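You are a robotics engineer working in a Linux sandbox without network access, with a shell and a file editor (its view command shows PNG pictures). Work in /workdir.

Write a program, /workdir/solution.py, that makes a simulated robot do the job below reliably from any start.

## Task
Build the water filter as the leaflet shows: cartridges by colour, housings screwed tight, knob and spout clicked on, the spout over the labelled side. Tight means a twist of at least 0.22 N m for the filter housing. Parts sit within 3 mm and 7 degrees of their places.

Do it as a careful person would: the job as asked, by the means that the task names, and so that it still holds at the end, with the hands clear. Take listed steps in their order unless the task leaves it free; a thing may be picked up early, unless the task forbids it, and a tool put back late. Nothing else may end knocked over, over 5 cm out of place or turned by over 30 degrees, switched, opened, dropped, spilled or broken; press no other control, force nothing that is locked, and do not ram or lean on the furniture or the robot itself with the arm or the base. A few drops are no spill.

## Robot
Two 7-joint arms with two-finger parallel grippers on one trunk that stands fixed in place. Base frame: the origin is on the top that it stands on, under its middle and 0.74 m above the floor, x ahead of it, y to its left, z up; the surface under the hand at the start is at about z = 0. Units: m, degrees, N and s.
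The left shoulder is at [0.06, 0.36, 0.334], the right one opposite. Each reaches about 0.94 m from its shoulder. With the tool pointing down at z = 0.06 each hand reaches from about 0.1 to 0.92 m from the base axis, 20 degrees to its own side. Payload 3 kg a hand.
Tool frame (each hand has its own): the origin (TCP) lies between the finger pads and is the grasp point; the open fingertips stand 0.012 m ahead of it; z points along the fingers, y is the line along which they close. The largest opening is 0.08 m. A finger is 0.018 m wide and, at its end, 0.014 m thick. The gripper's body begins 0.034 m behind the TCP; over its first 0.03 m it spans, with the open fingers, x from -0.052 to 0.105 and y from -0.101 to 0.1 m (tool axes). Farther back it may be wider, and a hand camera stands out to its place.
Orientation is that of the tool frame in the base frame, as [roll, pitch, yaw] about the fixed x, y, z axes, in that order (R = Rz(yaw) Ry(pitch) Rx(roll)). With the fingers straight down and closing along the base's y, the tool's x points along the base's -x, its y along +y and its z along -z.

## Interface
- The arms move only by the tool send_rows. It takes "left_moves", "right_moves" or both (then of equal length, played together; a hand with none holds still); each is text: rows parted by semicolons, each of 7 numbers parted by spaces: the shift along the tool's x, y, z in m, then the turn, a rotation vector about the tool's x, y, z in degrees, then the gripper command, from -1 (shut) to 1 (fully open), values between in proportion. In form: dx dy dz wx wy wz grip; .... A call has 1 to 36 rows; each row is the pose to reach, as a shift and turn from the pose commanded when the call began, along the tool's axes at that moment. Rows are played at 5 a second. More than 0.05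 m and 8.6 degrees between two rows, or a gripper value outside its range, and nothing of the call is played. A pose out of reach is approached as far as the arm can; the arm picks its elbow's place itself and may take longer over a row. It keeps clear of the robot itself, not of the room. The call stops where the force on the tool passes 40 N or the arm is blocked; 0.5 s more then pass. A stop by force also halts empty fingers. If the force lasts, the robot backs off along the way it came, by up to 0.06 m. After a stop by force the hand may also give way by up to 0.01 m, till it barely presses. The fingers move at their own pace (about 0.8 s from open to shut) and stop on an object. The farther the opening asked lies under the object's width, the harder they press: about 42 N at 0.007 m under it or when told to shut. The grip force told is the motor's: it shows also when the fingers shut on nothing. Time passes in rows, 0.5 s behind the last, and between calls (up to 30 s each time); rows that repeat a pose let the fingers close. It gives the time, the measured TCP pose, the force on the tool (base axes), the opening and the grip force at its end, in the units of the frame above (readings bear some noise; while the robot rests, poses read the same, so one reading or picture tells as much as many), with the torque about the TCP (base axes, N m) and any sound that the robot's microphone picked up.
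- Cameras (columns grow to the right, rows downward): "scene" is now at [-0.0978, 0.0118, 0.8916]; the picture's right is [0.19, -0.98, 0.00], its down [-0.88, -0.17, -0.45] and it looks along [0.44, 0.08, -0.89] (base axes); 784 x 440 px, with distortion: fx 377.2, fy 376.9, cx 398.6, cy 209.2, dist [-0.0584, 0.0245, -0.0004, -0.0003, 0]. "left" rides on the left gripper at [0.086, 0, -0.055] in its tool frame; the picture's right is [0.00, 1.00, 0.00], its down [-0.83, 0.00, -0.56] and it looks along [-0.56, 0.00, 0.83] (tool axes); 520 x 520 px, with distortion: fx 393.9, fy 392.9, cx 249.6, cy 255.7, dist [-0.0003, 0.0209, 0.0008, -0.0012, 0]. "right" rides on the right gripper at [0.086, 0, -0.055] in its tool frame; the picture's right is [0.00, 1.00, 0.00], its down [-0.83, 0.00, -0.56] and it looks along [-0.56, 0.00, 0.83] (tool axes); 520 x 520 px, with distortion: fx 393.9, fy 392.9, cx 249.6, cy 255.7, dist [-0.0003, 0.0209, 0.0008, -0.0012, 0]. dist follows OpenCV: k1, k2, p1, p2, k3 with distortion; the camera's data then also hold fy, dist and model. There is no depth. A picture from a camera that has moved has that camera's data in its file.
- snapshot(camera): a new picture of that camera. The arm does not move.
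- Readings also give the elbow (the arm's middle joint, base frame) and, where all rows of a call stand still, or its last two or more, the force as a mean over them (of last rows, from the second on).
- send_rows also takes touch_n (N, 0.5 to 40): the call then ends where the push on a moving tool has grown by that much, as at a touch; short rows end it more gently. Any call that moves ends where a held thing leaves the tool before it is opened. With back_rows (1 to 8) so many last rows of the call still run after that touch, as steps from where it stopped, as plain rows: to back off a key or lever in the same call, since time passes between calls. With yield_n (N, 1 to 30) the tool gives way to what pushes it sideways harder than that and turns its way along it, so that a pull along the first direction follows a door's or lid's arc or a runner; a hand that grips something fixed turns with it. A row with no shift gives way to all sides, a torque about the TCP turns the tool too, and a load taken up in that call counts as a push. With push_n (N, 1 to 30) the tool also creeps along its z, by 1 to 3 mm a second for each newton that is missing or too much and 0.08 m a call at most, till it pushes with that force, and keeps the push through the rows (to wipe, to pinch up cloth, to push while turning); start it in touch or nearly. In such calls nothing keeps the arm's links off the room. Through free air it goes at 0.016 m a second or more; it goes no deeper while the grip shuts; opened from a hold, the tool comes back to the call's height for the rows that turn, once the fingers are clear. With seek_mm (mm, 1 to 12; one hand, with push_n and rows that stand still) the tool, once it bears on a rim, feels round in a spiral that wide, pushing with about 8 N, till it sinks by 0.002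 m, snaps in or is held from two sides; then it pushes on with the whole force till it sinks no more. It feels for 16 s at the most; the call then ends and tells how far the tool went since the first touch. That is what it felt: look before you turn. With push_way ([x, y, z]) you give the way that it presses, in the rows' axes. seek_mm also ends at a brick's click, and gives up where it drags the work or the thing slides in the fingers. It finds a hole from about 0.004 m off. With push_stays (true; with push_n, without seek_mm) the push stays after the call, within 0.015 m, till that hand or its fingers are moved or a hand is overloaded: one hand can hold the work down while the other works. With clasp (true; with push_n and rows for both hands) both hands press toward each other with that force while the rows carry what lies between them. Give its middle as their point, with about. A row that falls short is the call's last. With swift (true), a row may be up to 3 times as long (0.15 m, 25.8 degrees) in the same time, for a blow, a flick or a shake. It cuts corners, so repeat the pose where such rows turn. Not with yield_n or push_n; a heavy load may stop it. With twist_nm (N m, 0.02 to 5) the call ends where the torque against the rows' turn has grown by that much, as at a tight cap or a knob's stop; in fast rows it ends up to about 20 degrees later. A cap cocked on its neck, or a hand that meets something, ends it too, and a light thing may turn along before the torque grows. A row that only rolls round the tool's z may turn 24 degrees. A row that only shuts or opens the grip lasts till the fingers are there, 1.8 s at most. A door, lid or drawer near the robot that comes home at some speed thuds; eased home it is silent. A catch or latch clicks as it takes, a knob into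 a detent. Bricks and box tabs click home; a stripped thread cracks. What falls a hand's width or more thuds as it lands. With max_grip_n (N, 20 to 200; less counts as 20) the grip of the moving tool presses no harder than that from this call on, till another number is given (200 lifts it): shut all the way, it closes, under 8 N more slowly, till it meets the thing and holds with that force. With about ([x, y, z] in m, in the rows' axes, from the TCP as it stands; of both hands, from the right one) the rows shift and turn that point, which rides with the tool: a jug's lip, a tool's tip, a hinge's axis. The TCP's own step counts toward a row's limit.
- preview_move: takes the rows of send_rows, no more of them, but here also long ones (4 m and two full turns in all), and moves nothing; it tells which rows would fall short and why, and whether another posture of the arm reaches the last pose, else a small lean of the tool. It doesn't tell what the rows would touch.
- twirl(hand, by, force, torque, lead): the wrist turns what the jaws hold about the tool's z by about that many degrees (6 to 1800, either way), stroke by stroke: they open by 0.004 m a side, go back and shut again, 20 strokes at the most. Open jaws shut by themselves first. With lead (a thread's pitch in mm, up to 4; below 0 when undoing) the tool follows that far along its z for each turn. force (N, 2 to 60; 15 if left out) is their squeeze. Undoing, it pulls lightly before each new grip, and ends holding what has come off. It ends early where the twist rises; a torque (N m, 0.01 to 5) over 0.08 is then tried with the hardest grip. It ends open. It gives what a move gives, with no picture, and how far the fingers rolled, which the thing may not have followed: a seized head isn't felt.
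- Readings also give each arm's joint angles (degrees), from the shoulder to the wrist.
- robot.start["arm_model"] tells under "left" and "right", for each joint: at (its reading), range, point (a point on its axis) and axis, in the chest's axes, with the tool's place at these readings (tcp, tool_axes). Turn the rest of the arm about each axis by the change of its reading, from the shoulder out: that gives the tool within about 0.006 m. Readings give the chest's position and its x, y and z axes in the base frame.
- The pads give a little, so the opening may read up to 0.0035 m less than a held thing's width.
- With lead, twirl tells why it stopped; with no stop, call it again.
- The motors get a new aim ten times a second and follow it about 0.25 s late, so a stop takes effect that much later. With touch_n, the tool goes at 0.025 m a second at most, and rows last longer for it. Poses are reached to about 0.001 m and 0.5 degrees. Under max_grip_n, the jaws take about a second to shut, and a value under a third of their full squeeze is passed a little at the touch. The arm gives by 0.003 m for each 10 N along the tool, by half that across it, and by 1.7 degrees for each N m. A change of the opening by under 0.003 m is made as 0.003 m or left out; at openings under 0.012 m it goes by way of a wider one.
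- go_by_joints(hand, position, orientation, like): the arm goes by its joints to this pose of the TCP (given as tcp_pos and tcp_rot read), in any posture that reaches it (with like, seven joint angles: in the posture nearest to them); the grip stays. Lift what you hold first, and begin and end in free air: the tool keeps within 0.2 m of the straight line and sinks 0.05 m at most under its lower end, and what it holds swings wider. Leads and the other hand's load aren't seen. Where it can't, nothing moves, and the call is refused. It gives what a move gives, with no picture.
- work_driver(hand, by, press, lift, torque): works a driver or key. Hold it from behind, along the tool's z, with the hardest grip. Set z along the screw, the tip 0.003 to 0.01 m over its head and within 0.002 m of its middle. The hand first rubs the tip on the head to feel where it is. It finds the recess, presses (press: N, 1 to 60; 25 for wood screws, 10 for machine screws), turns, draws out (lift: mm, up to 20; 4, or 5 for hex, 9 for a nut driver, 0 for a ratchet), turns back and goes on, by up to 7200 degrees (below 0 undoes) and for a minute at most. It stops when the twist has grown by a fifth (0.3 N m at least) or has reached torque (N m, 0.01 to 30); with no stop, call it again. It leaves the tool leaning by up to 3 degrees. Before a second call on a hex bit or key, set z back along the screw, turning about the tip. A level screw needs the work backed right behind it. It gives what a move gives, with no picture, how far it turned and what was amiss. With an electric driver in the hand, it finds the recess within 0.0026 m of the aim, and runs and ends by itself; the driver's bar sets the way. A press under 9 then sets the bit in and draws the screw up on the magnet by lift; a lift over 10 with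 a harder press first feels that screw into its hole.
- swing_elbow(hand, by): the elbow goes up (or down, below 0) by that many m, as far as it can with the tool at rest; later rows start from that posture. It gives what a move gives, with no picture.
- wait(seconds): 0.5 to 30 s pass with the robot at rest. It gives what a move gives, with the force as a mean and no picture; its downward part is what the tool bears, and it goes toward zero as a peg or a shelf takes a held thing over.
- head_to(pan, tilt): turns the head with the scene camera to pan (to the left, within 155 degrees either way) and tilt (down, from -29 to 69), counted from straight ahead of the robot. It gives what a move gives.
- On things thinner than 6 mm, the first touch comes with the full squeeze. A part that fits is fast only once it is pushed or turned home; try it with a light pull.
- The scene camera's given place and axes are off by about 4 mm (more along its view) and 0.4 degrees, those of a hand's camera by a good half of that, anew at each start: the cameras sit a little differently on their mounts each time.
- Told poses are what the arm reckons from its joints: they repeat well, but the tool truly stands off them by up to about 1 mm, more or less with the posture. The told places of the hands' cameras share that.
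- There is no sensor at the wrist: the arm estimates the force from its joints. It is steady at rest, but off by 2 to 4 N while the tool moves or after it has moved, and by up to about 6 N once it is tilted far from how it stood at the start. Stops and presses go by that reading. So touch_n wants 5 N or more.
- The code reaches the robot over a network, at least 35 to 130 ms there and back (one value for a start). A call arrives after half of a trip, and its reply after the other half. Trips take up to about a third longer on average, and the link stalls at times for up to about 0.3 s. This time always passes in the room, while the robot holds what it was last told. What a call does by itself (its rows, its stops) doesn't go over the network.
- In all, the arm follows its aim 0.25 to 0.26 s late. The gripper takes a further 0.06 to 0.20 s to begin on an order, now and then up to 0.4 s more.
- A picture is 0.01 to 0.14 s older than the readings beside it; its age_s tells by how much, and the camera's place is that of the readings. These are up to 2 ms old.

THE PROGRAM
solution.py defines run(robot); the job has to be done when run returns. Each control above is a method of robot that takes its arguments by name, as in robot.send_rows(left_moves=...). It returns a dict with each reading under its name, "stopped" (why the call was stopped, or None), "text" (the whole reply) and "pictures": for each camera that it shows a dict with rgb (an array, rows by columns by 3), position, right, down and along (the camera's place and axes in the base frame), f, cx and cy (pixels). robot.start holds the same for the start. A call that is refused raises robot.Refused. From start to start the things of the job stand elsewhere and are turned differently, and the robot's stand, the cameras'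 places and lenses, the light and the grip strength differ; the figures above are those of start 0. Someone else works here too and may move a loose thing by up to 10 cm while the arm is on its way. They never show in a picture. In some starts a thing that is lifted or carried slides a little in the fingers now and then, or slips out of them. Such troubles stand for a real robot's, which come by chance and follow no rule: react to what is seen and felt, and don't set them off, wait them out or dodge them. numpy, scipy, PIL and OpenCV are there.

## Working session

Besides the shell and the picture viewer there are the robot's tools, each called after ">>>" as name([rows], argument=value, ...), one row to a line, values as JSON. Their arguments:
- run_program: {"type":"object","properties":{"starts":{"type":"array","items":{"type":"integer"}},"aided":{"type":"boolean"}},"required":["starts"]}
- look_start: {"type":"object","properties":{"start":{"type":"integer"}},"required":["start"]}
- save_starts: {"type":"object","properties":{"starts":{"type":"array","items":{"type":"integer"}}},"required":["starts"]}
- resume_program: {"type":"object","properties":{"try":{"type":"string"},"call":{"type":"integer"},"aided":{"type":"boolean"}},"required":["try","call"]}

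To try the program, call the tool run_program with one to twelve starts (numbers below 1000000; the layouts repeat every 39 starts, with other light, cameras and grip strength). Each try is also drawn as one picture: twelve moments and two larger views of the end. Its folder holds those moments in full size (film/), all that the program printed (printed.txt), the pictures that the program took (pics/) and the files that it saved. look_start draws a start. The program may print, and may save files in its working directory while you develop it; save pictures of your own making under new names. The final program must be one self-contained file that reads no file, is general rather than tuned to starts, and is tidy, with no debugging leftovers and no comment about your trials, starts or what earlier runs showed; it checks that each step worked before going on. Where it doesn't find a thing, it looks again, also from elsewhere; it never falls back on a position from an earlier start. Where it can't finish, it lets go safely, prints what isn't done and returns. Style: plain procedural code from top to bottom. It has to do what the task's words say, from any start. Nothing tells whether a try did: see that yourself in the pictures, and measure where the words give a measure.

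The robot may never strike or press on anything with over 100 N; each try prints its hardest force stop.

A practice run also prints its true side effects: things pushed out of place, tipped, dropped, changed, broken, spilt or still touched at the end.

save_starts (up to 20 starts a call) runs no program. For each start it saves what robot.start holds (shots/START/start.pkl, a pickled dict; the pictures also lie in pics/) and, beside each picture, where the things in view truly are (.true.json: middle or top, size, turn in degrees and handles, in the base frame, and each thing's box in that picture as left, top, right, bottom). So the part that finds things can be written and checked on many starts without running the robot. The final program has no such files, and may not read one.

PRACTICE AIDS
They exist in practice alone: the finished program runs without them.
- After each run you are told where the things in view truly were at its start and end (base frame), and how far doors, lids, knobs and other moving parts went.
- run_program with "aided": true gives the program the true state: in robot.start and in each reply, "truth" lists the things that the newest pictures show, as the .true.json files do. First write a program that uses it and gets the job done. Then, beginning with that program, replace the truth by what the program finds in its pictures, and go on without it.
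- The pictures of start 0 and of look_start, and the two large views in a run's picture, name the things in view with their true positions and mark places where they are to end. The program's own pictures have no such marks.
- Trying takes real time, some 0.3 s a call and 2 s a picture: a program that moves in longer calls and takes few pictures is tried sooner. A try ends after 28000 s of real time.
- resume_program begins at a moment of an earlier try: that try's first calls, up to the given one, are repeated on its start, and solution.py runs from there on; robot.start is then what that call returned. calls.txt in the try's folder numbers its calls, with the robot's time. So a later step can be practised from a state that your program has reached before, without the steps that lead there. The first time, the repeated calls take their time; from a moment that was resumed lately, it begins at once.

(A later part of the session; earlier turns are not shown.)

```bash
cd /workdir; cat src/p5.py src/p7.py
```

```text
# ---------------------------------------------------------------------------------- finding things
# A clue is (colour, points in the thing's frame, the way that they face).

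def all_round(colour, points):
    return colour, points, points * 0


def on_top(colour, points):
    return colour, points, points * 0 + [0, 0, 1]


def on_side(colour, radius, *heights):
    points = circles(*[(radius, z) for z in heights], count=12)
    return colour, points, points * [1, 1, 0] / radius


def on_ends(colour, radius, height):
    points = circles((radius, 0), (radius, height), count=10)
    return colour, points, np.sign(points - height / 2) * [0, 0, 1]


def both(*clues):
    return clues[0][0], *(np.vstack([clue[part] for clue in clues]) for part in (1, 2))


def standing(kind):
    """A stance is (resting pose, the turns to try, more clues)."""
    colour, points, normals = on_side('wood', SIZE[kind][0] + 0.014, 0)
    return np.eye(4), [0], [(colour, points, normals + [0, 0, 0.3])]


def lying(kind):
    radius, height = SIZE[kind]
    around = np.vstack([grid(0, [-radius - 0.014, radius + 0.014], np.linspace(0, height, 4)),
                        grid(0, [-0.01, 0.01], [-0.02, height + 0.02])])
    return (shift(z=radius) @ turn(Y, 90) @ shift(z=-height / 2), np.arange(0, 180, 12),
            [('wood', around, around * 0 + [-1, 0, 0])])


def cartridge_clues(colour):
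    return [on_side(colour, 0.018, 0.056), on_side(colour, 0.018, 0.012, 0.035, 0.077, 0.1),
            both(on_ends('grey', 0.013, 0.112), on_side('grey', 0.0185, 0.002, 0.11)),
            on_ends('dark', 0.002, 0.112)]


SPOUT_LINE = np.vstack([grid(0, 0, np.arange(0.02, 0.12, 0.015)),
                        (ARCH @ turn(Y, np.arange(0, 200, 15)) @ [-0.035, 0, 0, 1])[:, :3]])
CLUES = {
    'leaflet': [on_top('other', apply(LEAFLET_FRONT, grid(0, [-0.02, 0.02], [0.03, 0.1, 0.2]))),
                on_top('edge', apply(LEAFLET_FRONT, np.vstack([
                    grid(0, [-0.21, 0.21], np.linspace(0, 0.297, 8)),
                    grid(0, np.linspace(-0.21, 0.21, 8), [0, 0.297])]))),
                on_top('pale', apply(LEAFLET_FRONT, grid(0, np.linspace(-0.2, 0.2, 9), [0.01, 0.29]))),
                on_top('wood', np.vstack([grid(-0.11, np.linspace(-0.2, 0.2, 9), 0),
                                          grid([-0.09, -0.06, -0.03], [-0.24, 0.24], 0)]))],
    'base': [on_top('grey', circles((0.015, 0.036), (0.035, 0.036), count=6)),
             on_top('grey', grid(np.linspace(-0.17, 0.17, 9), [-0.036, 0.036], 0.036)),
             on_top('wood', np.vstack([grid(np.linspace(-0.17, 0.17, 6), [-0.068, 0.068], 0.02),
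                                       grid([-0.2, 0.2], [-0.03, 0, 0.03], 0.02)])),
             on_top('pale', grid([-0.172, -0.092, -0.008, 0.075, 0.128, 0.172], [-0.02, 0.02], 0.036)),
             on_top('dark', np.vstack([circles((0.014, 0.05), x=x, count=6) for x in NECKS]))],
    'board': [on_top('edge', circles((0.005, 0.02), (0.012, 0.02), count=6)),
              *[on_top('red', circles((0.026, 0.024), x=x, count=8)) for x in RINGS_ON_BOARD],
              on_top('wood', grid(np.linspace(-0.14, 0.14, 6), [-0.034, 0.034], 0.012)),
              on_top('edge', np.vstack([grid(np.linspace(-0.15, 0.15, 10), [-0.04, 0.04], 0.012),
                                        grid([-0.15, 0.15], np.linspace(-0.04, 0.04, 10), 0.012)])),
              on_top('edge', grid(np.linspace(-0.14, 0.09, 8), [-0.012, 0.012], 0.02)),
              *[on_top(colour, apply(HOLDERS['board'] @ turn(Y, SPOUT_LEAN), SPOUT_LINE))
                for colour in ('edge', 'other')]],
    'ring': [on_top('red', circles((0.026, 0.004), count=24))],
    'housing': [on_side('grey', 0.027, 0.055, 0.075),
                both(on_side('pale', 0.028, 0.005, 0.015), on_top('pale', circles((0.027, 0.02), count=6))),
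                both(on_side('pale', 0.028, 0.116, 0.124), on_top('pale', circles((0.02, 0.13), count=12))),
                on_side('other', 0.026, 0.03, 0.05, 0.08, 0.1), on_side('dark', 0.026, 0.04, 0.065, 0.09)],
    'knob': [both(on_side('blue', 0.013, 0.004, 0.014), on_ends('blue', 0.008, 0.02))],
    'spout': [all_round('thin', SPOUT_LINE[4:5]), all_round('thin', SPOUT_LINE[:7]),
              all_round('thin', SPOUT_LINE[7:]), all_round('other', SPOUT_LINE)],
    **{f'{colour} cartridge': cartridge_clues(colour) for colour in COLOURS},
}
STANCES = {
    'leaflet': [(np.eye(4), np.arange(-50, 51, 5), [])],
    'base': [(np.eye(4), np.arange(0, 360, 8), [])],
    'board': [(np.eye(4), np.arange(0, 360, 8), [])],
    'ring': [(np.eye(4), [0], [])],
    'cartridge': [standing('cartridge'), lying('cartridge')],
    'housing': [standing('housing'), lying('housing')],
    'knob': [standing('knob')],
    'spout': [(shift(z=0.0072) @ turn(X, side * 92.3) @ shift(z=-0.08), np.arange(0, 360, 10), [])
              for side in (1, -1)],
}
LEVEL_BONUS = {'ring': 0.08, 'cartridge': 0.1, 'housing': 0.08, 'knob': 0.1, 'spout': 0.08}
ASKEW = {'ring': ([0, 12, 24, 36, 50], 0), 'spout': ([60, 75, 90, 105, 120], [-115, -90, -65, 65, 90, 115])}


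def hide(view, solids, grow=0.008, before=0.04):
    """Note, for every third pixel, how far the view is free: up to a little before these solids."""
    if 'free' not in view:
        height, width = view['image'].shape[:2]
        pixels = grid(np.arange(1, width + 1, 3), np.arange(1, height + 1, 3), 0)[:, None, :2]
        lens = np.array([[view['f'], 0, view['cx']], [0, view['fy'], view['cy']], [0, 0, 1]])
        rays = cv2.undistortPoints(pixels.copy(), lens, np.array(view['dist']))[:, 0]
        rays = np.c_[rays, np.ones(len(rays))] @ view['pose'][:3, :3].T
        view['rays'] = rays / length(rays)[:, None]
        view['free'] = np.full(((width + 2) // 3, (height + 2) // 3), np.inf)
    hit = first_hit(view['pose'][:3, 3], view['rays'], solids, grow) - before
    view['free'] = np.minimum(view['free'], hit.reshape(view['free'].shape))


def in_batches(function, rows, size):
    return np.concatenate([function(some) for some in np.array_split(rows, len(rows) // size + 1)])


def agreement(views, clue, poses, blur):
    """For each pose, how much of a clue's colour the pictures show at its points."""
    colour, points, normals = clue
    maps = [cv2.GaussianBlur(view['maps'][colour], (0, 0), blur) for view in views]
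    bias = (length(normals) == 0) - 0.15

    def score(poses):
        places, facing = apply(poses, points), normals @ np.swapaxes(poses[:, :3, :3], 1, 2)
        total, weight = 0.002 * len(points), 0.02 * len(points)
        for view, shown in zip(views, maps):
            pixels = project(view, places)
            inside = in_frame(view, pixels)
            u, v = (np.rint(pixels[..., i] * inside).astype(int) for i in (0, 1))
            rays = view['pose'][:3, 3] - places
            far = length(rays)
            seen = (np.einsum('...i,...i', facing, rays) / far + bias).clip(0)
            seen *= inside & (view['free'][u // 3, v // 3] > far)
            total += (seen * shown[v, u]).sum(1)
            weight += seen.sum(1)
        return total / weight

    return in_batches(score, poses, 12000 // len(points))


def search(views, clues, stance, turns, spots, allowed=lambda poses: np.ones(len(poses))):
    """The pose that fits the clues best, and how well, from 0 to 1.

    The stance is tried at the spots with the given turns, each a yaw, a tilt and a roll.
    """
    def poses(guesses):
        yaw, tilt, roll = guesses[:, 3:].T
        return shift(*guesses[:, :3].T) @ turn(Z, yaw) @ turn(Y, tilt) @ turn(Z, roll) @ stance

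    random, varies = state['random'], np.ptp(turns, axis=0) > 0
    score = agreement(views, clues[0], shift(*spots.T) @ stance, 3)
    spots = spots[np.argsort(-score)[:min(2500, (score > 0.4 * score.max()).sum())]]
    pairs = random.permutation(len(spots) * len(turns))[:100000]
    guesses = np.c_[spots[pairs // len(turns)], turns[pairs % len(turns)]]
    scatter = np.r_[0.005, 0.005, 0.005 * varies[1], varies * [3, 5, 10]]
    for blur, spread in ((3, 1.0), *[(2, 0.6)] * (1 + 4 * varies[1]), (1.2, 0.3), (1, 0.15), (0.8, 0)):
        tried = in_batches(poses, guesses, 2000)
        score = in_batches(allowed, tried, 2000)
        for clue in clues[1:] + clues[:1]:
            score = score * (agreement(views, clue, tried, blur) + 0.02)
            best = np.argsort(-score)[:max(1500, len(score) // 3)]
            guesses, tried, score = guesses[best], tried[best], score[best]
        if spread:
            guesses = np.repeat(guesses[:75], 20, 0)
            guesses += random.normal(0, spread, guesses.shape) * scatter
    return tried[0], score[0] ** (1 / len(clues))


def table_limits(views):
    """The table's far, right and left edges."""
    xs, ys = np.arange(0.2, 1.0, 0.01), np.arange(-0.9, 0.9, 0.01)
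    shown = agreement(views, on_top('wood', np.zeros((1, 3))), shift(*grid(xs, ys, 0).T), 1)
    wood = cv2.morphologyEx((shown > 0.6).reshape(len(xs), -1).astype(np.uint8), cv2.MORPH_OPEN,
                            np.ones((4, 4)))
    across = ys[wood[:45].mean(0) > 0.25]
    along = xs[wood[:, (ys > across.min()) & (ys < across.max())].mean(1) > 0.25]
    return along.max(), across.min(), across.max()


def carry(name, pose):
    """Give a thing a new pose, and with it those that ride on it."""
    motion = pose @ inverse(things[name]['pose'])
    for other, thing in things.items():
        if other == name or thing['on'] == name:
            thing['pose'] = motion @ thing['pose']


def middle_of(name):
    thing = things[name]
    return (thing['pose'] @ shift(z=MIDDLE.get(thing['kind'], 0)))[:3, 3]


def in_holder(name):
    return name == 'spout' and tilt_of(things[name]['pose']) < 10


def hole_below(views, pose):
    """Above zero if the pictures show the knob's hole at its underside, below zero if at its top."""
    total, weight = 0, 1
    for view, end in itertools.product(views, (0, 1)):
        face, side = pose @ shift(z=end * SIZE['knob'][1]), 2 * end - 1
        ray = view['pose'][:3, 3] - face[:3, 3]
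        facing = max(side * face[:3, Z] @ ray / length(ray) - 0.25, 0) / length(ray)
        points = apply(face, circles((0.0012, 0), (0.008, 0), count=8))
        light, blue = (sample(view, view['maps'][colour], points) for colour in ('light', 'blue'))
        if len(light) == 16 and blue[8:].mean() > 0.5:
            total -= side * facing * (np.clip(light[8:].mean() - light[:8].mean(), 0, 0.3) - 0.15)
            weight += facing
    return total / weight


def lifted_clear(name, pose):
    """The pose, raised a little if the thing would else stick in what it lies on."""
    shape, solids = apply(pose, SKINS[things[name]['kind']]), surroundings(name)
    lift = next((z for z in np.arange(0, 0.006, 0.001)
                 if distance(shape + [0, 0, z], solids).min() > 0.001), 0)
    return shift(z=lift) @ pose


def best_fit(views, name, spread):
    """Fit a thing's outlines in the ways that it can have moved; gives its pose and the share."""
    kind, pose = things[name]['kind'], things[name]['pose']
    hiding, lost = solids_of(all_but(name)), name in state['lost']
    if in_holder(name):
        pose, _, share = fit(views, kind, pose, shift(*pose[:3, 3]), [0.0003, 0.0003, 0, 0.5, 0.5, 6], hiding)
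        note('fit', name, [(pose, 0, share)])
        return pose, share
    frame, starts, fits = shift(*middle_of(name)), [pose], []
    if kind == 'housing' or (kind == 'knob' and lost):
        starts.append(pose @ shift(z=SIZE[kind][1]) @ turn(Y, 180))
    spin = 0 if kind in SIZE and abs(pose[Z, Z]) > 0.999 else (2400 if kind == 'knob' else 400) * spread
    for start in starts:
        pose, _, share = fit(views, kind, start, frame, [spread, spread, 0, 0, 0, spin], hiding)
        if lost:
            askew, _, more = fit(views, kind, start, frame, [spread] * 3 + [1500 * spread] * 3, hiding)
            note('fit', name, [(pose, 0, share), (askew, 0, more)])
            if more > share + LEVEL_BONUS[kind]:
                pose, share = lifted_clear(name, askew), more
        fits.append((share + (5 * hole_below(views, pose) if kind == 'knob' else 0), pose, share))
    note('fit', name, [(f[1], 0, f[2]) for f in fits])
    return max(fits, key=lambda found: found[0])[1:]


def kind_of(name):
    return next(word for word in name.split() if word in SOLIDS)


def clues_of(name):
    return CLUES.get(name) or CLUES[kind_of(name)]


def spots_on_table(heights):
    far, right, left = state['table']
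    return grid(np.arange(0.05, far, 0.01), np.arange(right + 0.02, left - 0.02, 0.01), heights)


def holder_places(name):
    """Where the spout may stand, as (pose, what it rides on)."""
    lost = name in state['lost']
    holders = [holder for holder in HOLDERS if holder in things and (lost or holder == 'board')]
    return [(things[holder]['pose'] @ HOLDERS[holder] @ turn(Z, yaw) @ turn(Y, SPOUT_LEAN),
             'board' if holder == 'board' else None)
            for holder in holders for yaw in (range(0, 360, 20) if lost else [0])]


def level_places(views, name):
    """Where a thing may rest in its usual ways: some poses for each spot, the likeliest spot first."""
    kind, lost, spots = kind_of(name), name in state['lost'], spots_on_table(0)
    if name == 'spout':
        yield holder_places(name)
    if 'board' in things:
        spots[distance(spots + [0, 0, 0.01], solids_of(['board'])) < 0.005, Z] = 0.02
    taken = solids_of(all_but('board', name, *riders(name))) + STAND
    spots = spots[distance(spots + [0, 0, 0.004], taken) > 0.005]
    for _ in range(4 if lost or name != 'spout' else 0):
        pose, score = max((search(views, clues_of(name) + more, stance, grid(yaws, 0, 0), spots)
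                           for stance, yaws, more in STANCES[kind]), key=lambda found: found[1])
        note('find', name, score)
        if score < 0.42:
            return
        poses = [pose]
        if lost and kind == 'knob':
            poses += list(pose @ turn(Z, np.arange(0, 180, 30)) @ lying(kind)[0])
        yield [(one, 'board' if pose[Z, 3] == 0.02 else None) for one in poses]
        spots = spots[length(spots - (pose @ shift(z=MIDDLE.get(kind, 0)))[:3, 3] * [1, 1, 0]) > 0.06]


def supports(name):
    """The things on which this one can come to lie so that the pictures show them as one."""
    return [other for other in all_but(name)
            if other in HOLDERS or (kind_of(other), kind_of(name)) == ('cartridge', 'housing')]


def unburied(name, poses):
    """Near one for poses in which the thing does not stick in what it lies on."""
    shape = SKINS[kind_of(name)]
    points = apply(poses, shape[np.linspace(0, len(shape) - 1, 9).astype(int)])
    depth = np.minimum(distance(points, solids_of(supports(name)), 0.001), points[..., Z])
    return ramp(depth, -0.008, -0.002).mean(-1) ** 2


def askew_places(views, name, near):
    """Where a thing may lie after a fall, on or against others: near its last place, or anywhere."""
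    kind, under, places = kind_of(name), supports(name), []
    views = [{key: view[key] for key in view if key != 'free'} for view in views]
    for view in views:
        hide(view, solids_of(under), 0.003, 0)
        hide(view, view['robot'] + solids_of(all_but(*under)), 0.005, 1)
    spots = spots_on_table(np.arange(0.005, 0.12, 0.012))
    spots = spots[(length(spots[:, :2] - state['lost'][name]) < 0.17) == near]
    turns = grid(np.arange(0, 360, 12), *ASKEW.get(kind, (np.arange(0, 91, 15), 0)))
    for _ in range(3):
        if len(spots):
            pose, score = search(views, clues_of(name), shift(z=-MIDDLE[kind]), turns, spots,
                                 lambda poses: unburied(name, poses))
            note('find', name, score)
            spots = spots[length(spots - (pose @ shift(z=MIDDLE[kind]))[:3, 3]) > (0.025 if near else 0.08)]
            places += [(pose, None)] * bool(score > 0.4)
    return places


def find(views, name):
    """Search the pictures for a thing, and add it to the things if it is there."""
    kind, lost = kind_of(name), name in state['lost']

    def measured(places, bonus):
        for pose, on in places:
            things[name] = {'kind': kind, 'pose': pose, 'on': on}
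            fitted, share = best_fit(views, name, 0.003)
            del things[name]
            if share > 0.33:
                upright = bonus and tilt_of(fitted) < 10
                yield share * (unburied(name, fitted) if lost and not upright else 1) + bonus, fitted, on
            elif not lost:
                yield 0, pose, on

    found = []
    for places in level_places(views, name):
        found += measured(places, LEVEL_BONUS.get(kind, 1))
        if kind != 'spout' and any(merit > 0.55 for merit, _, _ in found):
            break
    for near in (True, False):
        if lost and (near or not any(merit > 0.52 for merit, _, _ in found)):
            found += measured(askew_places(views, name, near), 0)
    if found:
        _, pose, on = max(found, key=lambda place: place[0])
        things[name] = {'kind': kind, 'pose': pose, 'on': on}


# ---------------------------------------------------------------------------------- looking round

LOOSE = ['leaflet', 'housing 1', 'housing 2', 'housing 3', 'blue cartridge', 'black cartridge',
         'beige cartridge', 'knob', 'board', 'ring 1', 'ring 2', 'ring 3', 'spout']


def travel(hand, posture):
    if abs(joints(hand) - posture).max() > 3:
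        for waypoint in route(hand, posture):
            swing(hand, waypoint)


def refit(views, name, spread, least=0.33):
    """Measure a thing near where it is expected; tell whether it is there."""
    pose, share = best_fit(views, name, spread)
    if share > least:
        carry(name, pose)
    return share > least


def locate(views, name, spread):
    """Measure a thing that has to be where it is expected, if the pictures show that place."""
    thing = things[name]
    shown = sum(len(outline_points(view, thing['kind'], thing['pose'], solids_of(all_but(name)))[0])
                for view in views)
    if shown > (120 if name in HOLDERS else 30) and not refit(views, name, spread):
        if name not in HOLDERS:
            lose(name)
        raise Trouble(f'the {name} is not where it was')


def check_all(views):
    """Find the base, and forget the loose things that are no longer where they were."""
    held = [state['load']['name']] if state['load'] else []
    hand_views = [view for view in views if view['camera'] != 'scene']
    for view in views:
        view.pop('free', None)
        hide(view, view['robot'] + solids_of(held))
    state['table'] = table_limits(views)
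    if not ('base' in things and refit(hand_views, 'base', 0.003)):
        for [(pose, _)] in level_places(views, 'base'):
            things.setdefault('base', {'kind': 'base', 'pose': pose, 'on': None})
            carry('base', pose)
            if refit(hand_views, 'base', 0.006):
                break
        else:
            return False
    base = things['base']['pose']
    for view in views:
        if view['camera'] == 'scene':
            _, mount, _ = fit([view], 'base', base, base, np.zeros(6), solids_of(all_but('base')),
                              [0.003, 0.003, 0.004, 0.4, 0.4, 0.4])
            view['pose'] = view['pose'] @ mount
    for name in all_but('base', *riders('base'), *held):
        there = refit(views, name, 0.003, 0.45 if kind_of(name) in SIZE else 0.33)
        if not there and (kind_of(name) in MIDDLE or not state['begun']):
            lose(name)
    if 'spout' not in things and not state['begun']:
        things.pop('board', None)
    return True


def find_all(views):
    """Search for the things whose places are not known; tell whether all were found."""
    for view in views:
        del view['free']
        hide(view, view['robot'] + solids_of(all_but('board', *riders('board'))))
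    for name in LOOSE:
        if name not in things:
            find(views, name)
        if name in things:
            for view in views:
                hide(view, solids_of(riders(name) if name == 'board' else [name]))
    return all(name in things for name in LOOSE)


def survey():
    """Look over the table from above, and from the sides too if something is missing or has fallen."""
    for hand in sorted(HANDS, key=lambda hand: tool_pose(hand)[Z, 3]):
        travel(hand, OVERHEAD)
    views = [take_picture(camera) for camera in (*HANDS, 'scene')]
    if check_all(views) and set(state['lost']) <= set(things) and find_all(views):
        return
    for hand in HANDS:
        travel(OTHER[hand], PARKED)
        for posture in ASIDE:
            change = state['random'].uniform(-1, 1, 7) * [0, 0, 0, 0, 20, 20, 60]
            travel(hand, posture + state['whim'] * change)
            views.append(take_picture(hand))
    if not check_all(views):
        raise Trouble('the base is not to be seen')
    find_all(views)
    note('survey', [name for name in LOOSE if name not in things], [(name, 0) for name in state['lost']])


def calibrate(hand):
    """Find how a hand's camera sits on its mount, from pictures of the base taken all round."""
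    middle, views = things['base']['pose'][:3, 3], []
    travel(OTHER[hand], PARKED)
    for quarter, height in enumerate((0.3, 0.24, 0.3, 0.24)):
        tools = (shift(*middle) @ turn(Z, 90 * quarter + np.array([0, 25, -25]))
                 @ shift(0.67 * height - 0.073, 0, height) @ turn(X, 180))
        posture, cost = easiest_posture(hand, tools, surroundings(), PARKED, 0.015)
        if cost < np.inf:
            travel(hand, posture)
            views.append(take_picture(hand))
    base = things['base']['pose']
    _, mount, share = fit(views, 'base', base, base, [0.004, 0.004, 0, 0, 0, 1], solids_of(all_but('base')),
                          [0.002, 0.002, 0.003, 0.25, 0.25, 0.25])
    note('mount', hand, len(views), share, as_motion(mount))
    if share > 0.4:
        state['mount'][hand] = mount
    return views


def read_labels(views):
    """The colours of the labels, neck by neck."""
    def likeness(colour, x):
        label = apply(things['base']['pose'], grid(np.linspace(x - 0.01, x + 0.01, 5), -0.036, 0.036))
        return sum(sample(view, view['maps'][colour], label).sum() for view in views)

    return max(itertools.permutations(COLOURS), key=lambda order: sum(map(likeness, order, NECKS)))
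```

```bash
cd /workdir; cat src/p6.py
```

```text
# ---------------------------------------------------------------------------------- planning
# A hold is a thing's pose in the tool's frame, a grip the tool's pose in the thing's frame.

SPOUT_TOP = turn(Y, 180) @ shift(-0.003, 0, -0.138)


def grasp(kind, lean, depth):
    """The hold of a thing taken this far under its top, which leans toward the camera."""
    return turn(Y, -lean) @ turn(X, 180) @ shift(z=depth - SIZE[kind][1])


def long_holds(kind, depth):
    """The holds of a cartridge or a housing: from the top first, then ever more from the side."""
    foot = SIZE[kind][1] - 0.012
    ways = [(0, depth), (25, 0.012), (-25, 0.012), (45, 0.012), (-45, 0.01), (-60, 0.012), (75, 0.012),
            (90, 0.012), (90, 0.03), (90, 0.05), (-90, 0.06), (90, 0.085), (-90, 0.1), (-105, foot),
            (120, foot), (135, foot)]
    return [grasp(kind, *way) for way in ways]


def spout_holds():
    """The holds of the spout: from the top, then across its tube as it lies, ever more leaning."""
    straight = shift(z=np.array([0.031, 0.06, 0.09, 0.12]))
    along = [*straight, *ARCH @ turn(Y, np.arange(30, 181, 30)) @ shift(-0.035)]
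    ways = [*itertools.product((0, 30, -25, 55, -50), along, (0, 180), (90, -90)),
            *itertools.product((0, 30, -25), straight[:3], (0, 180), (60, -60, 120, -120))]
    return [SPOUT_TOP] + [
        turn(Y, -lean) @ turn(Z, flip) @ shift(z=0.0158 * np.cos(np.radians(abs(lean) - 35)) - 0.0065)
        @ turn(Y, 90) @ turn(Z, side) @ inverse(frame) for lean, frame, flip, side in ways]


HOLDS = {
    'ring': [shift(0, side * 0.026, FINGERTIP) @ turn(X, 180) for side in (1, -1)],
    'cartridge': long_holds('cartridge', 0.015),
    'housing': long_holds('housing', 0.011),
    'knob': [grasp('knob', *way) for way in (
        (0, 0.003), (20, 0.003), (-20, 0.003), (35, 0.003), (-45, 0.007), (70, 0.008), (90, 0.01),
        (160, 0.016), (180, 0.017), (55, 0.005), (200, 0.017))],
    'spout': spout_holds(),
}
OPENING = {'nothing': 0, 'ring': 0.014, 'cartridge': 0.053, 'housing': 0.071, 'knob': 0.042, 'spout': 0.028}
SKINS = {kind: skin(SOLIDS[kind], 0.016) for kind in HOLDS}
FINGER_SKINS = {kind: skin(fingers(opening), 0.01).clip(None, [1, 1, 0.009 if kind == 'spout' else 0.011])
                for kind, opening in OPENING.items()}
BODY_SKIN = skin(GRIPPER_BODY, 0.016)
SAFE_HEIGHT = 0.215
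WIDE = 0.06
NO_SITE = {'cost': np.inf}


def cheapest(sites):
    return min(sites, key=lambda site: site['cost'], default=NO_SITE)


def first_site(sites):
    return next((site for site in sites if site['cost'] < np.inf), NO_SITE)


def from_top(hold):
    return hold[Z, Z] < -0.87


def riders(*names):
    return [name for name, thing in things.items() if thing['on'] in names]


def surroundings(*ignored):
    """The table, the wall, what stands beside the table, and the things."""
    far, right, left = state['table']
    room = [block((-1, 2), (-2, 2), (-1, -0.003)), block((far, 2), (-2, 2), (-1, 2)),
            block((0.1, 2), (-2, right - 0.03), (-1, 0.3)), block((0.1, 2), (left + 0.05, 2), (-1, 0.3))]
    return room + solids_of(all_but(*ignored))


def parked(hand, place):
    """The posture in which an arm leaves most room to the other one, which works at this place."""
    away = place[:2] - [0.06, -0.36 * MIRROR[hand]]
    facing = np.degrees(np.arctan2(MIRROR[hand] * away[Y], away[X])).clip(-30, 80)
    return PARKED + (length(away) < 0.3) * (facing - PARKED[0]) * np.array([1, 0, -1, 0, 0, 0, 0])


def ball_gap(centres, radii, other_centres, other_radii):
    square = ((centres ** 2).sum(-1)[..., None] + (other_centres ** 2).sum(-1)[..., None, :]
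              - 2 * centres @ np.swapaxes(other_centres, -1, -2))
    return (np.sqrt(abs(square)) - radii[:, None] - other_radii).min((-1, -2))


def arm_room(hand, posture, solids, other_posture, last_link=7):
    """The room that an arm has to spare from the solids and the robot; below zero is too little."""
    balls, other = arm_balls(hand, posture), arm_balls(OTHER[hand], other_posture)
    moving, outer, inner = BALL_LINK > 2, BALL_LINK > 4, BALL_LINK < 3
    counted = moving & (BALL_LINK <= last_link)
    to_other, to_itself = (0.02, -0.005) if state['daring'] else (0.035, 0.015)
    foot = 0.018 * (BALL_LINK[inner] == 0)
    return np.min([
        (distance(balls[:, counted], solids) - BALL_RADIUS[counted]).min(1) - 0.008,
        (distance(balls[:, moving], STAND[:2]) - BALL_RADIUS[moving]).min(1) - 0.008,
        ball_gap(balls[:, moving], BALL_RADIUS[moving], other, BALL_RADIUS) - to_other,
        ball_gap(balls[:, outer], BALL_RADIUS[outer], balls[:, inner], BALL_RADIUS[inner] + foot) - to_itself,
        np.minimum(posture - LOWEST, HIGHEST - posture).min(1) * 0.01 - 0.02], 0)


def strain(hand, posture):
    """A cost that favours a high elbow, and joints far from their limits and near where they are."""
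    margin = np.minimum(posture - LOWEST, HIGHEST - posture).clip(0)
    return ((0.4 / (margin + 2)).sum(1) + 0.001 * abs(posture[:, 2])
            + 0.0004 * abs(posture - joints(hand)).max(1) + 0.66 - links(hand, posture)[:, 4, Z, 3])


def distrust(hand, tools):
    """A cost for tool poses like those at which this hand's moves have failed."""
    cost = np.zeros(len(tools))
    for balked_hand, pose in state['balked']:
        alike = (tools[:, :3, :3] * pose[:3, :3]).sum((1, 2)) > 1 + 2 * np.cos(np.radians(25))
        cost += 1.5 * (balked_hand == hand) * alike * (length(tools[:, :2, 3] - pose[:2, 3]) < 0.03)
    return cost


def level_jaws(tools):
    """Whether the fingers close about level, and do not point up."""
    return (abs(tools[:, Z, Y]) < 0.3) & (tools[:, Z, Z] < 0.1)


def gripper_room(kind, tools, path, solids, finger_solids):
    """The room that the open gripper has to spare along a path of shifts from each tool pose."""
    room = np.where(level_jaws(tools), 1.0, -1.0)
    for points, near, margin in ((FINGER_SKINS[kind], finger_solids, 0.002),
                                 (BODY_SKIN, solids, 0.005 if state['daring'] else 0.009)):
        for offset in path:
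            if room.max() > 0:
                gaps = distance(apply(tools[room > 0], points) + offset, near + STAND, 0.04)
                room[room > 0] = np.minimum(room[room > 0], gaps.min(1) - margin)
    return room


def turning_room(hand, posture, index, way, tools, room, solids, other):
    """How many degrees the tool can go on from each posture through a circle of poses."""
    free, span = True, 0
    for step in range(1, 12):
        at = (index + way * step) % len(tools)
        posture, arrived = follow(hand, posture, tools[at])
        free = (free & arrived & (room[at] > 0) & (arm_room(hand, posture, solids, other, 6) > 0)
                & (np.minimum(posture - LOWEST, HIGHEST - posture)[:, 6] > 15))
        span = span + free * 360 / len(tools)
    return span


def arm_site(hand, tools, room, solids, rises, enough, aside, screwing=False):
    """The best of these tool poses for an arm to come straight down to, move aside from, and go up.

    A site gives the posture to begin from, at one of the rises that are high enough, and for
    screwing the turn back and ahead.
    """
    other = parked(OTHER[hand], tools[:, :3, 3].mean(0))
    found = [postures(hand, tool) if spare > 0 else np.zeros((0, 7)) for tool, spare in zip(tools, room)]
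    index, low = np.repeat(np.arange(len(tools)), [len(some) for some in found]), np.vstack(found)
    if not len(low):
        return NO_SITE
    whim = state['whim'] * (state['random'].random(len(tools)) + state['random'].random())
    cost = 0.002 / (abs(room) + 0.002) + abs(tools[:, Z, Y]) + distrust(hand, tools) + whim
    cost = cost[index] + strain(hand, low)
    best = np.argsort(cost)[:400]
    spare = arm_room(hand, low[best], solids, other, 6)
    order = np.argsort(cost[best] + 0.002 / spare.clip(1e-9))[:40]
    index, low, cost, spare = index[best[order]], low[best[order]], cost[best[order]], spare[order]
    back = ahead = 0 * cost
    if screwing:
        back, ahead = (turning_room(hand, low, index, way, tools, room, solids, other) for way in (1, -1))
        cost += 100 / (back + ahead + 1e-9)

    def step(posture, offset):
        posture, arrived = follow(hand, posture, shift(*offset) @ tools[index])
        spare[:] = np.minimum(spare, arm_room(hand, posture, solids, other, 6)) * arrived
        return posture

    site, high, beside = NO_SITE, low, low
    for part in (0.25, 0.5, 0.75, 1) if aside.any() else ():
        beside = step(beside, part * aside)
    for offset, will_do in zip(rises[1:], enough[1:]):
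        if spare.max() <= 0:
            break
        high = step(high, offset)
        if aside.any():
            beside = step(beside, offset + aside)
        free = will_do & (spare > 0) & (arm_room(hand, high, solids, other) > -0.005)
        total = (cost + 0.002 / (spare.clip(0) + 0.003) + 0.5 * strain(hand, high)
                 + 10 * (rises[-1] - offset)[Z] + np.where(free, 0, np.inf))
        best = total.argmin()
        if total[best] < min(site['cost'], 5):
            site = {'cost': total[best], 'hand': hand, 'tool': tools[index[best]], 'above': high[best],
                    'aside': aside, 'other': other, 'back': back[best], 'ahead': ahead[best]}
    return site


def about_thing(site, name, pose, hold):
    if site is NO_SITE:
        return site
    return dict(site, name=name, pose=pose, hold=hold, grip=inverse(pose) @ site['tool'])


def best_site(hand, name, pose, hold, screwing=False, turns=np.arange(0, 360, 15), aside=np.zeros(3),
              on_base=False):
    """The best site for a hand to hold a thing at this pose, and to draw it aside before lifting."""
    kind = things[name]['kind']
    tools = pose @ turn(Z, turns if kind in SIZE else [0]) @ inverse(hold)
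    if not level_jaws(tools).any():
        return NO_SITE
    shape, solids = apply(pose, SKINS[kind]), surroundings(name)
    rises = grid(0, 0, np.linspace(0, 0.1 if screwing else SAFE_HEIGHT - shape[:, Z].min(), 7))
    enough = rises[:, Z] > 0.07
    drawn = [part * aside + [0, 0, 0.006] for part in (0.5, 1) if aside.any()]
    way_out = np.vstack([rises[1:] + aside, *drawn])
    if not screwing:
        above = surroundings(name, 'base', *riders('base')) if on_base else solids
        if distance(shape + way_out[:, None], above, 0.01).min() < 0.003:
            return NO_SITE
        enough &= distance(shape + aside + rises[:, None], solids, 0.03).min(1) > 0.02
    path = [*rises[[0, 1, 2, 4, 6]], *(way_out if aside.any() else [])]
    room = gripper_room(kind, tools, path, solids, surroundings(name, 'base') if on_base else solids)
    site = arm_site(hand, tools, room, solids, rises, enough, aside, screwing)
    return about_thing(site, name, pose, hold)


def fitting_site(hand, name, place, hold):
    """The site for fitting a thing; none if it hangs too slanted in the fingers."""
    if not (hold[Z, Z] < -0.3 if name == 'knob' else from_top(hold)):
        return NO_SITE
    return best_site(hand, name, things['base']['pose'] @ place, hold, on_base=True)


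def can_take(name, pose, takers):
    """Whether one of these pairs of a hand and a hold can take the thing with ease at this pose."""
    return any(best_site(hand, name, pose, hold)['cost'] < 1.5 for hand, hold in takers)


def holder_site(hand, hold):
    """A site for standing the spout loosely in a holder from which a hand can take it again."""
    sites, holders = [], [name for name in HOLDERS if name in things and from_top(hold)]
    for holder, yaw in itertools.product(holders, range(0, 360, 15)):
        pose = things[holder]['pose'] @ HOLDERS[holder] @ turn(Z, yaw)
        site = best_site(hand, 'spout', pose, hold)
        if site['cost'] < 2 and can_take('spout', pose, [(one, SPOUT_TOP) for one in HANDS]):
            sites.append(dict(site, holder=holder))
    return cheapest(sites)


def easiest_posture(hand, tools, solids, other_posture, margin=0.0):
    """The posture with the least strain that reaches one of these tool poses with room, and its cost."""
    found = np.vstack([postures(hand, tool) for tool in tools])
    if len(found):
        found = found[arm_room(hand, found, solids, other_posture) > margin]
    if not len(found):
        return None, np.inf
    cost = strain(hand, found)
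    return found[cost.argmin()], cost.min()


def passing_site(hand, name, place, hold):
    """A site high over the table where the other hand can take the spout by its top from this one."""
    taker, sites, solids, top = OTHER[hand], [], surroundings(name), inverse(SPOUT_TOP)
    giving = placed(inverse(hold), GRIPPER_BODY + fingers(0.01))
    taking = apply(top, np.vstack([BODY_SKIN, skin(fingers(WIDE))]))
    if distance(taking, giving).min() < 0.025:
        return NO_SITE
    for flip in (0, 180):
        pose = shift(0.33, 0, 0.4) @ turn(X, -45 * MIRROR[hand]) @ turn(Z, flip) @ shift(z=-0.09)
        tool = pose @ inverse(hold)
        posture, cost = easiest_posture(hand, [tool], solids, PARKED)
        if tool[Z, Z] < 0.1 and cost < np.inf:
            second, more = easiest_posture(taker, [pose @ top @ shift(z=-0.08)], solids, posture)
            more += min(fitting_site(taker, name, place, SPOUT_TOP)['cost'], 3)
            sites.append({'cost': cost + more, 'hand': hand, 'above': posture, 'other': PARKED,
                          'taking': second})
    return first_site([cheapest(sites)])


def resting_stances(kind, upright):
    """The ways to put a thing down; a knob may be let go slanted, and tips over by itself."""
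    if kind == 'knob':
        tipping = shift(z=0.026) @ turn(Y, 22 if upright else 112) @ shift(z=-0.01)
        return np.array([np.eye(4)] * upright + list(turn(Z, np.arange(0, 360, 90)) @ tipping))
    if kind == 'spout':
        ways = [shift(z=0.009) @ turn(X, side) @ shift(z=-0.08) for side in (90, -90)] + [np.eye(4)]
        return turn(Z, np.arange(0, 360, 45))[:, None] @ ways
    return np.eye(4)[None] if upright else turn(Z, np.arange(0, 360, 90)) @ lying(kind)[0]


def resting_site(hand, name, hold, place, upright):
    """A site in free room on the table, upright only where a hand can take the thing on from there."""
    kind = things[name]['kind']
    passed_on = kind == 'spout' and not from_top(hold) and place is not None
    if kind == 'spout' and upright:
        return passing_site(hand, name, place, hold) if passed_on else holder_site(hand, hold)
    table, grips = surroundings(*things), turn(Z, np.array([0, 180])) @ inverse(hold)
    stances = [stance for stance in resting_stances(kind, upright).reshape(-1, 4, 4)
               if gripper_room(kind, stance @ grips, [[0.4, 0, 0]], table, table).max() > 0]
    goes_on = stances and (upright or passed_on) and place is not None
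    holds, onward = (HOLDS[kind][:2], fitting_site) if upright else (HOLDS[kind][1:9], passing_site)
    takers = [(one, way) for way in holds for one in HANDS
              if goes_on and onward(one, name, place, way) is not NO_SITE]
    far, right, left = state['table']
    spots = grid(np.arange(0.2, far - 0.12, 0.03), np.arange(right + 0.1, left - 0.1, 0.03), 0)
    solids = solids_of(all_but(name)) + STAND
    room = np.min([distance(spots + [0, 0, z], solids, 0.1 if upright else 0.2) for z in (0.02, 0.12)], 0)
    goal = (things['base']['pose'] @ (place if goes_on else np.eye(4)))[:3, 3]
    cost = (0.3 * length(spots - goal) + 0.3 * length(spots - middle_of(name)) - 3 * room
            + abs(length(spots - [0.06, -0.36 * MIRROR[hand], 0]) - 0.45))
    cost[room < (0.055 if upright else 0.09)] = np.inf
    for _ in range(10):
        if cost.min() < np.inf:
            spot = spots[cost.argmin()]
            cost[length(spots - spot) < 0.08] = np.inf
            for stance in stances:
                site = best_site(hand, name, shift(*spot) @ stance, hold)
                settled = shift(*spot) if upright else shift(*spot) @ stance
                if site['cost'] < 2 and (not goes_on or can_take(name, settled, takers)):
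                    return site
    return NO_SITE


def picking_site(names, place):
    """Choose one of the things, a hand and a hold: to fit it at once, or else to put it better."""
    for asides in (np.zeros((1, 3)), circles((0.035, 0), (0.07, 0), count=8)):
        picks, best = [], NO_SITE
        for name in sorted(names, key=lambda name: round(tilt_of(things[name]['pose']) / 90)):
            for hold, hand in itertools.product(HOLDS[things[name]['kind']], HANDS):
                if best['cost'] > 1.2 or best['hold'] is hold:
                    site = first_site(best_site(hand, name, things[name]['pose'], hold, aside=aside)
                                      for aside in asides)
                    if site['cost'] < np.inf:
                        picks.append(site)
                        more = fitting_site(hand, name, place, hold)['cost'] + 3 * (1 + hold[Z, Z])
                        whole = dict(site, cost=site['cost'] + more, easy=site['cost'] < 1.6)
                        best = cheapest([best, whole])
            if best.get('easy'):
                return best
        for upright, site in itertools.product((True, False), sorted(picks, key=lambda site: site['cost'])):
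            if upright or (best is NO_SITE and tilt_of(site['pose']) > 45):
                if resting_site(site['hand'], site['name'], site['hold'], place, upright)['cost'] < np.inf:
                    return site
        if best is not NO_SITE:
            return best
    return NO_SITE


def shoves(name):
    """Sites for pushing a thing with the shut fingers: a ring from inside, others from behind."""
    pose, kind, middle = things[name]['pose'], kind_of(name), middle_of(name)
    shape, solids, with_it = apply(pose, SKINS[kind]), surroundings(name), surroundings()
    around, rises = solids[1:] + STAND, grid(0, 0, np.linspace(0, 0.18, 7))
    leans = turn(Y, np.array([0, 20, -20, 40, 60]))[:, None] @ turn(X, 180)
    attitudes = turn(Z, np.arange(0, 360, 15))[:, None, None] @ leans
    rolls = kind != 'ring' and tilt_of(pose) > 45
    axis = np.degrees(np.arctan2(pose[Y, Z], pose[X, Z]))
    for yaw in range(0, 360, 90 if rolls else 30):
        frame = shift(*middle) @ turn(Z, axis + yaw)
        way, lengthwise = frame[:3, X], rolls and yaw % 180 == 0
        behind = 0 if kind == 'ring' else ((middle - shape) @ way).max() + 0.019
        beside = np.array([0, -1, 1]) * (0.03 if rolls and not lengthwise else 0.007)
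        starts = frame @ shift(-behind, beside, FINGERTIP + (0.4 * SIZE[kind][0] if lengthwise else 0))
        tools = (starts[:, None, None, None] @ attitudes).reshape(-1, 4, 4)
        room = gripper_room('nothing', tools, rises, with_it, with_it)
        for far in np.arange(0.03, 0.19, 0.03):
            aside = (far + 0.007) * way
            tools, room = tools[room > 0], room[room > 0]
            gaps = distance(shape + far * way + [0, 0, 0.003], around)
            if not len(tools) or gaps.min() < -0.002:
                break
            stretch = [aside - 0.015 * way, aside]
            room = np.minimum(room, gripper_room('nothing', tools, stretch, solids, solids))
            ending = np.minimum(room, gripper_room('nothing', tools, rises + aside, solids, solids))
            site = cheapest(arm_site(hand, tools, ending, solids, rises, rises[:, Z] > 0.07, aside)
                            for hand in HANDS)
            if site is not NO_SITE:
                site.update(shoved=shift(*far * way) @ pose, room=gaps.mean())
                yield about_thing(site, name, pose, None)


def shoving_site(names, place):
    """A site for pushing one of the things to where a hand can take it, or at least to more room."""
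    low = [name for name in names if kind_of(name) in SIZE and middle_of(name)[Z] < 0.05]
    sites = sorted((site for name in low for site in shoves(name)),
                   key=lambda site: 0.03 * site['cost'] + 0.1 * length(site['aside']) - site['room'])
    for site in sites[:12]:
        things[site['name']]['pose'] = site['shoved']
        taken = picking_site([site['name']], place) is not NO_SITE
        things[site['name']]['pose'] = site['pose']
        if taken:
            return site
    return first_site(sites)


def screwing_site(name):
    site = NO_SITE
    for hold in HOLDS['housing'][:3]:
        if site['cost'] > 1.8:
            site = cheapest([site] + [best_site(hand, name, things[name]['pose'], hold, True, on_base=True)
                                      for hand in HANDS])
    return site


def route(hand, goal):
    """Postures between which the arm, with its load, can go straight to the goal."""
    load = state['load'] if state['load'] and state['load']['hand'] == hand else None
    solids = surroundings(*[load['name']] if load else [])
    start, other, random = joints(hand), joints(OTHER[hand]), state['random']

    def room(posture):
        spare = arm_room(hand, posture, solids, other)
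        if load:
            shape = apply(tool_at(hand, posture) @ load['hold'], SKINS[things[load['name']]['kind']])
            inner = BALL_LINK < 5
            spare = np.min([
                spare, distance(shape, solids + STAND).min(1) - 0.015,
                ball_gap(arm_balls(hand, posture)[:, inner], BALL_RADIUS[inner], shape, 0.015),
                ball_gap(arm_balls(OTHER[hand], other), BALL_RADIUS, shape, 0.015)], 0)
        return spare

    def passable(first, second):
        steps = np.arange(int(abs(first - second).max() / 2) + 3)
        spare = room(np.linspace(first, second, len(steps)))
        need = np.minimum(spare[0] + 0.001 * steps, spare[-1] + 0.001 * steps[::-1])
        return (spare > np.minimum(need - 0.004, 0.008)).all()

    def way_out(posture):
        trail = [posture]
        for _ in range(8):
            near = trail[-1] + random.normal(0, 5, (30, 7))
            trail.append(near[room(near).argmax()])
        return trail

    if passable(start, goal):
        return [goal]
    for _ in range(6):
        first, last = way_out(start), way_out(goal)
        middles = np.vstack([np.linspace(start, goal, 100), np.linspace(first[-1], last[-1], 100),
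                             np.linspace(first[-1], OVERHEAD, 100), np.linspace(last[-1], OVERHEAD, 100)])
        middles += random.normal(0, 1, middles.shape) * random.uniform(3, 30, (len(middles), 1))
        nodes = np.vstack([start, goal, first[2::2], last[2::2], middles[room(middles) > 0.025]])
        tight = 0.06 - room(nodes).clip(0, 0.06)
        cost = length(nodes[:, None] - nodes) ** 1.2 * (1 + 10 * (tight[:, None] + tight)) + 60
        for _ in range(100):
            before = dijkstra(cost, indices=1, return_predecessors=True)[1]
            path = [0]
            while before[path[-1]] >= 0:
                path.append(before[path[-1]])
            legs = zip(path, path[1:])
            blocked = next(((a, b) for a, b in legs if not passable(nodes[a], nodes[b])), None)
            if blocked:
                cost[blocked] = cost[blocked[::-1]] = np.inf
            elif path[-1] == 1:
                return nodes[path[1:]]
    raise Trouble('the arm has no free way')
```

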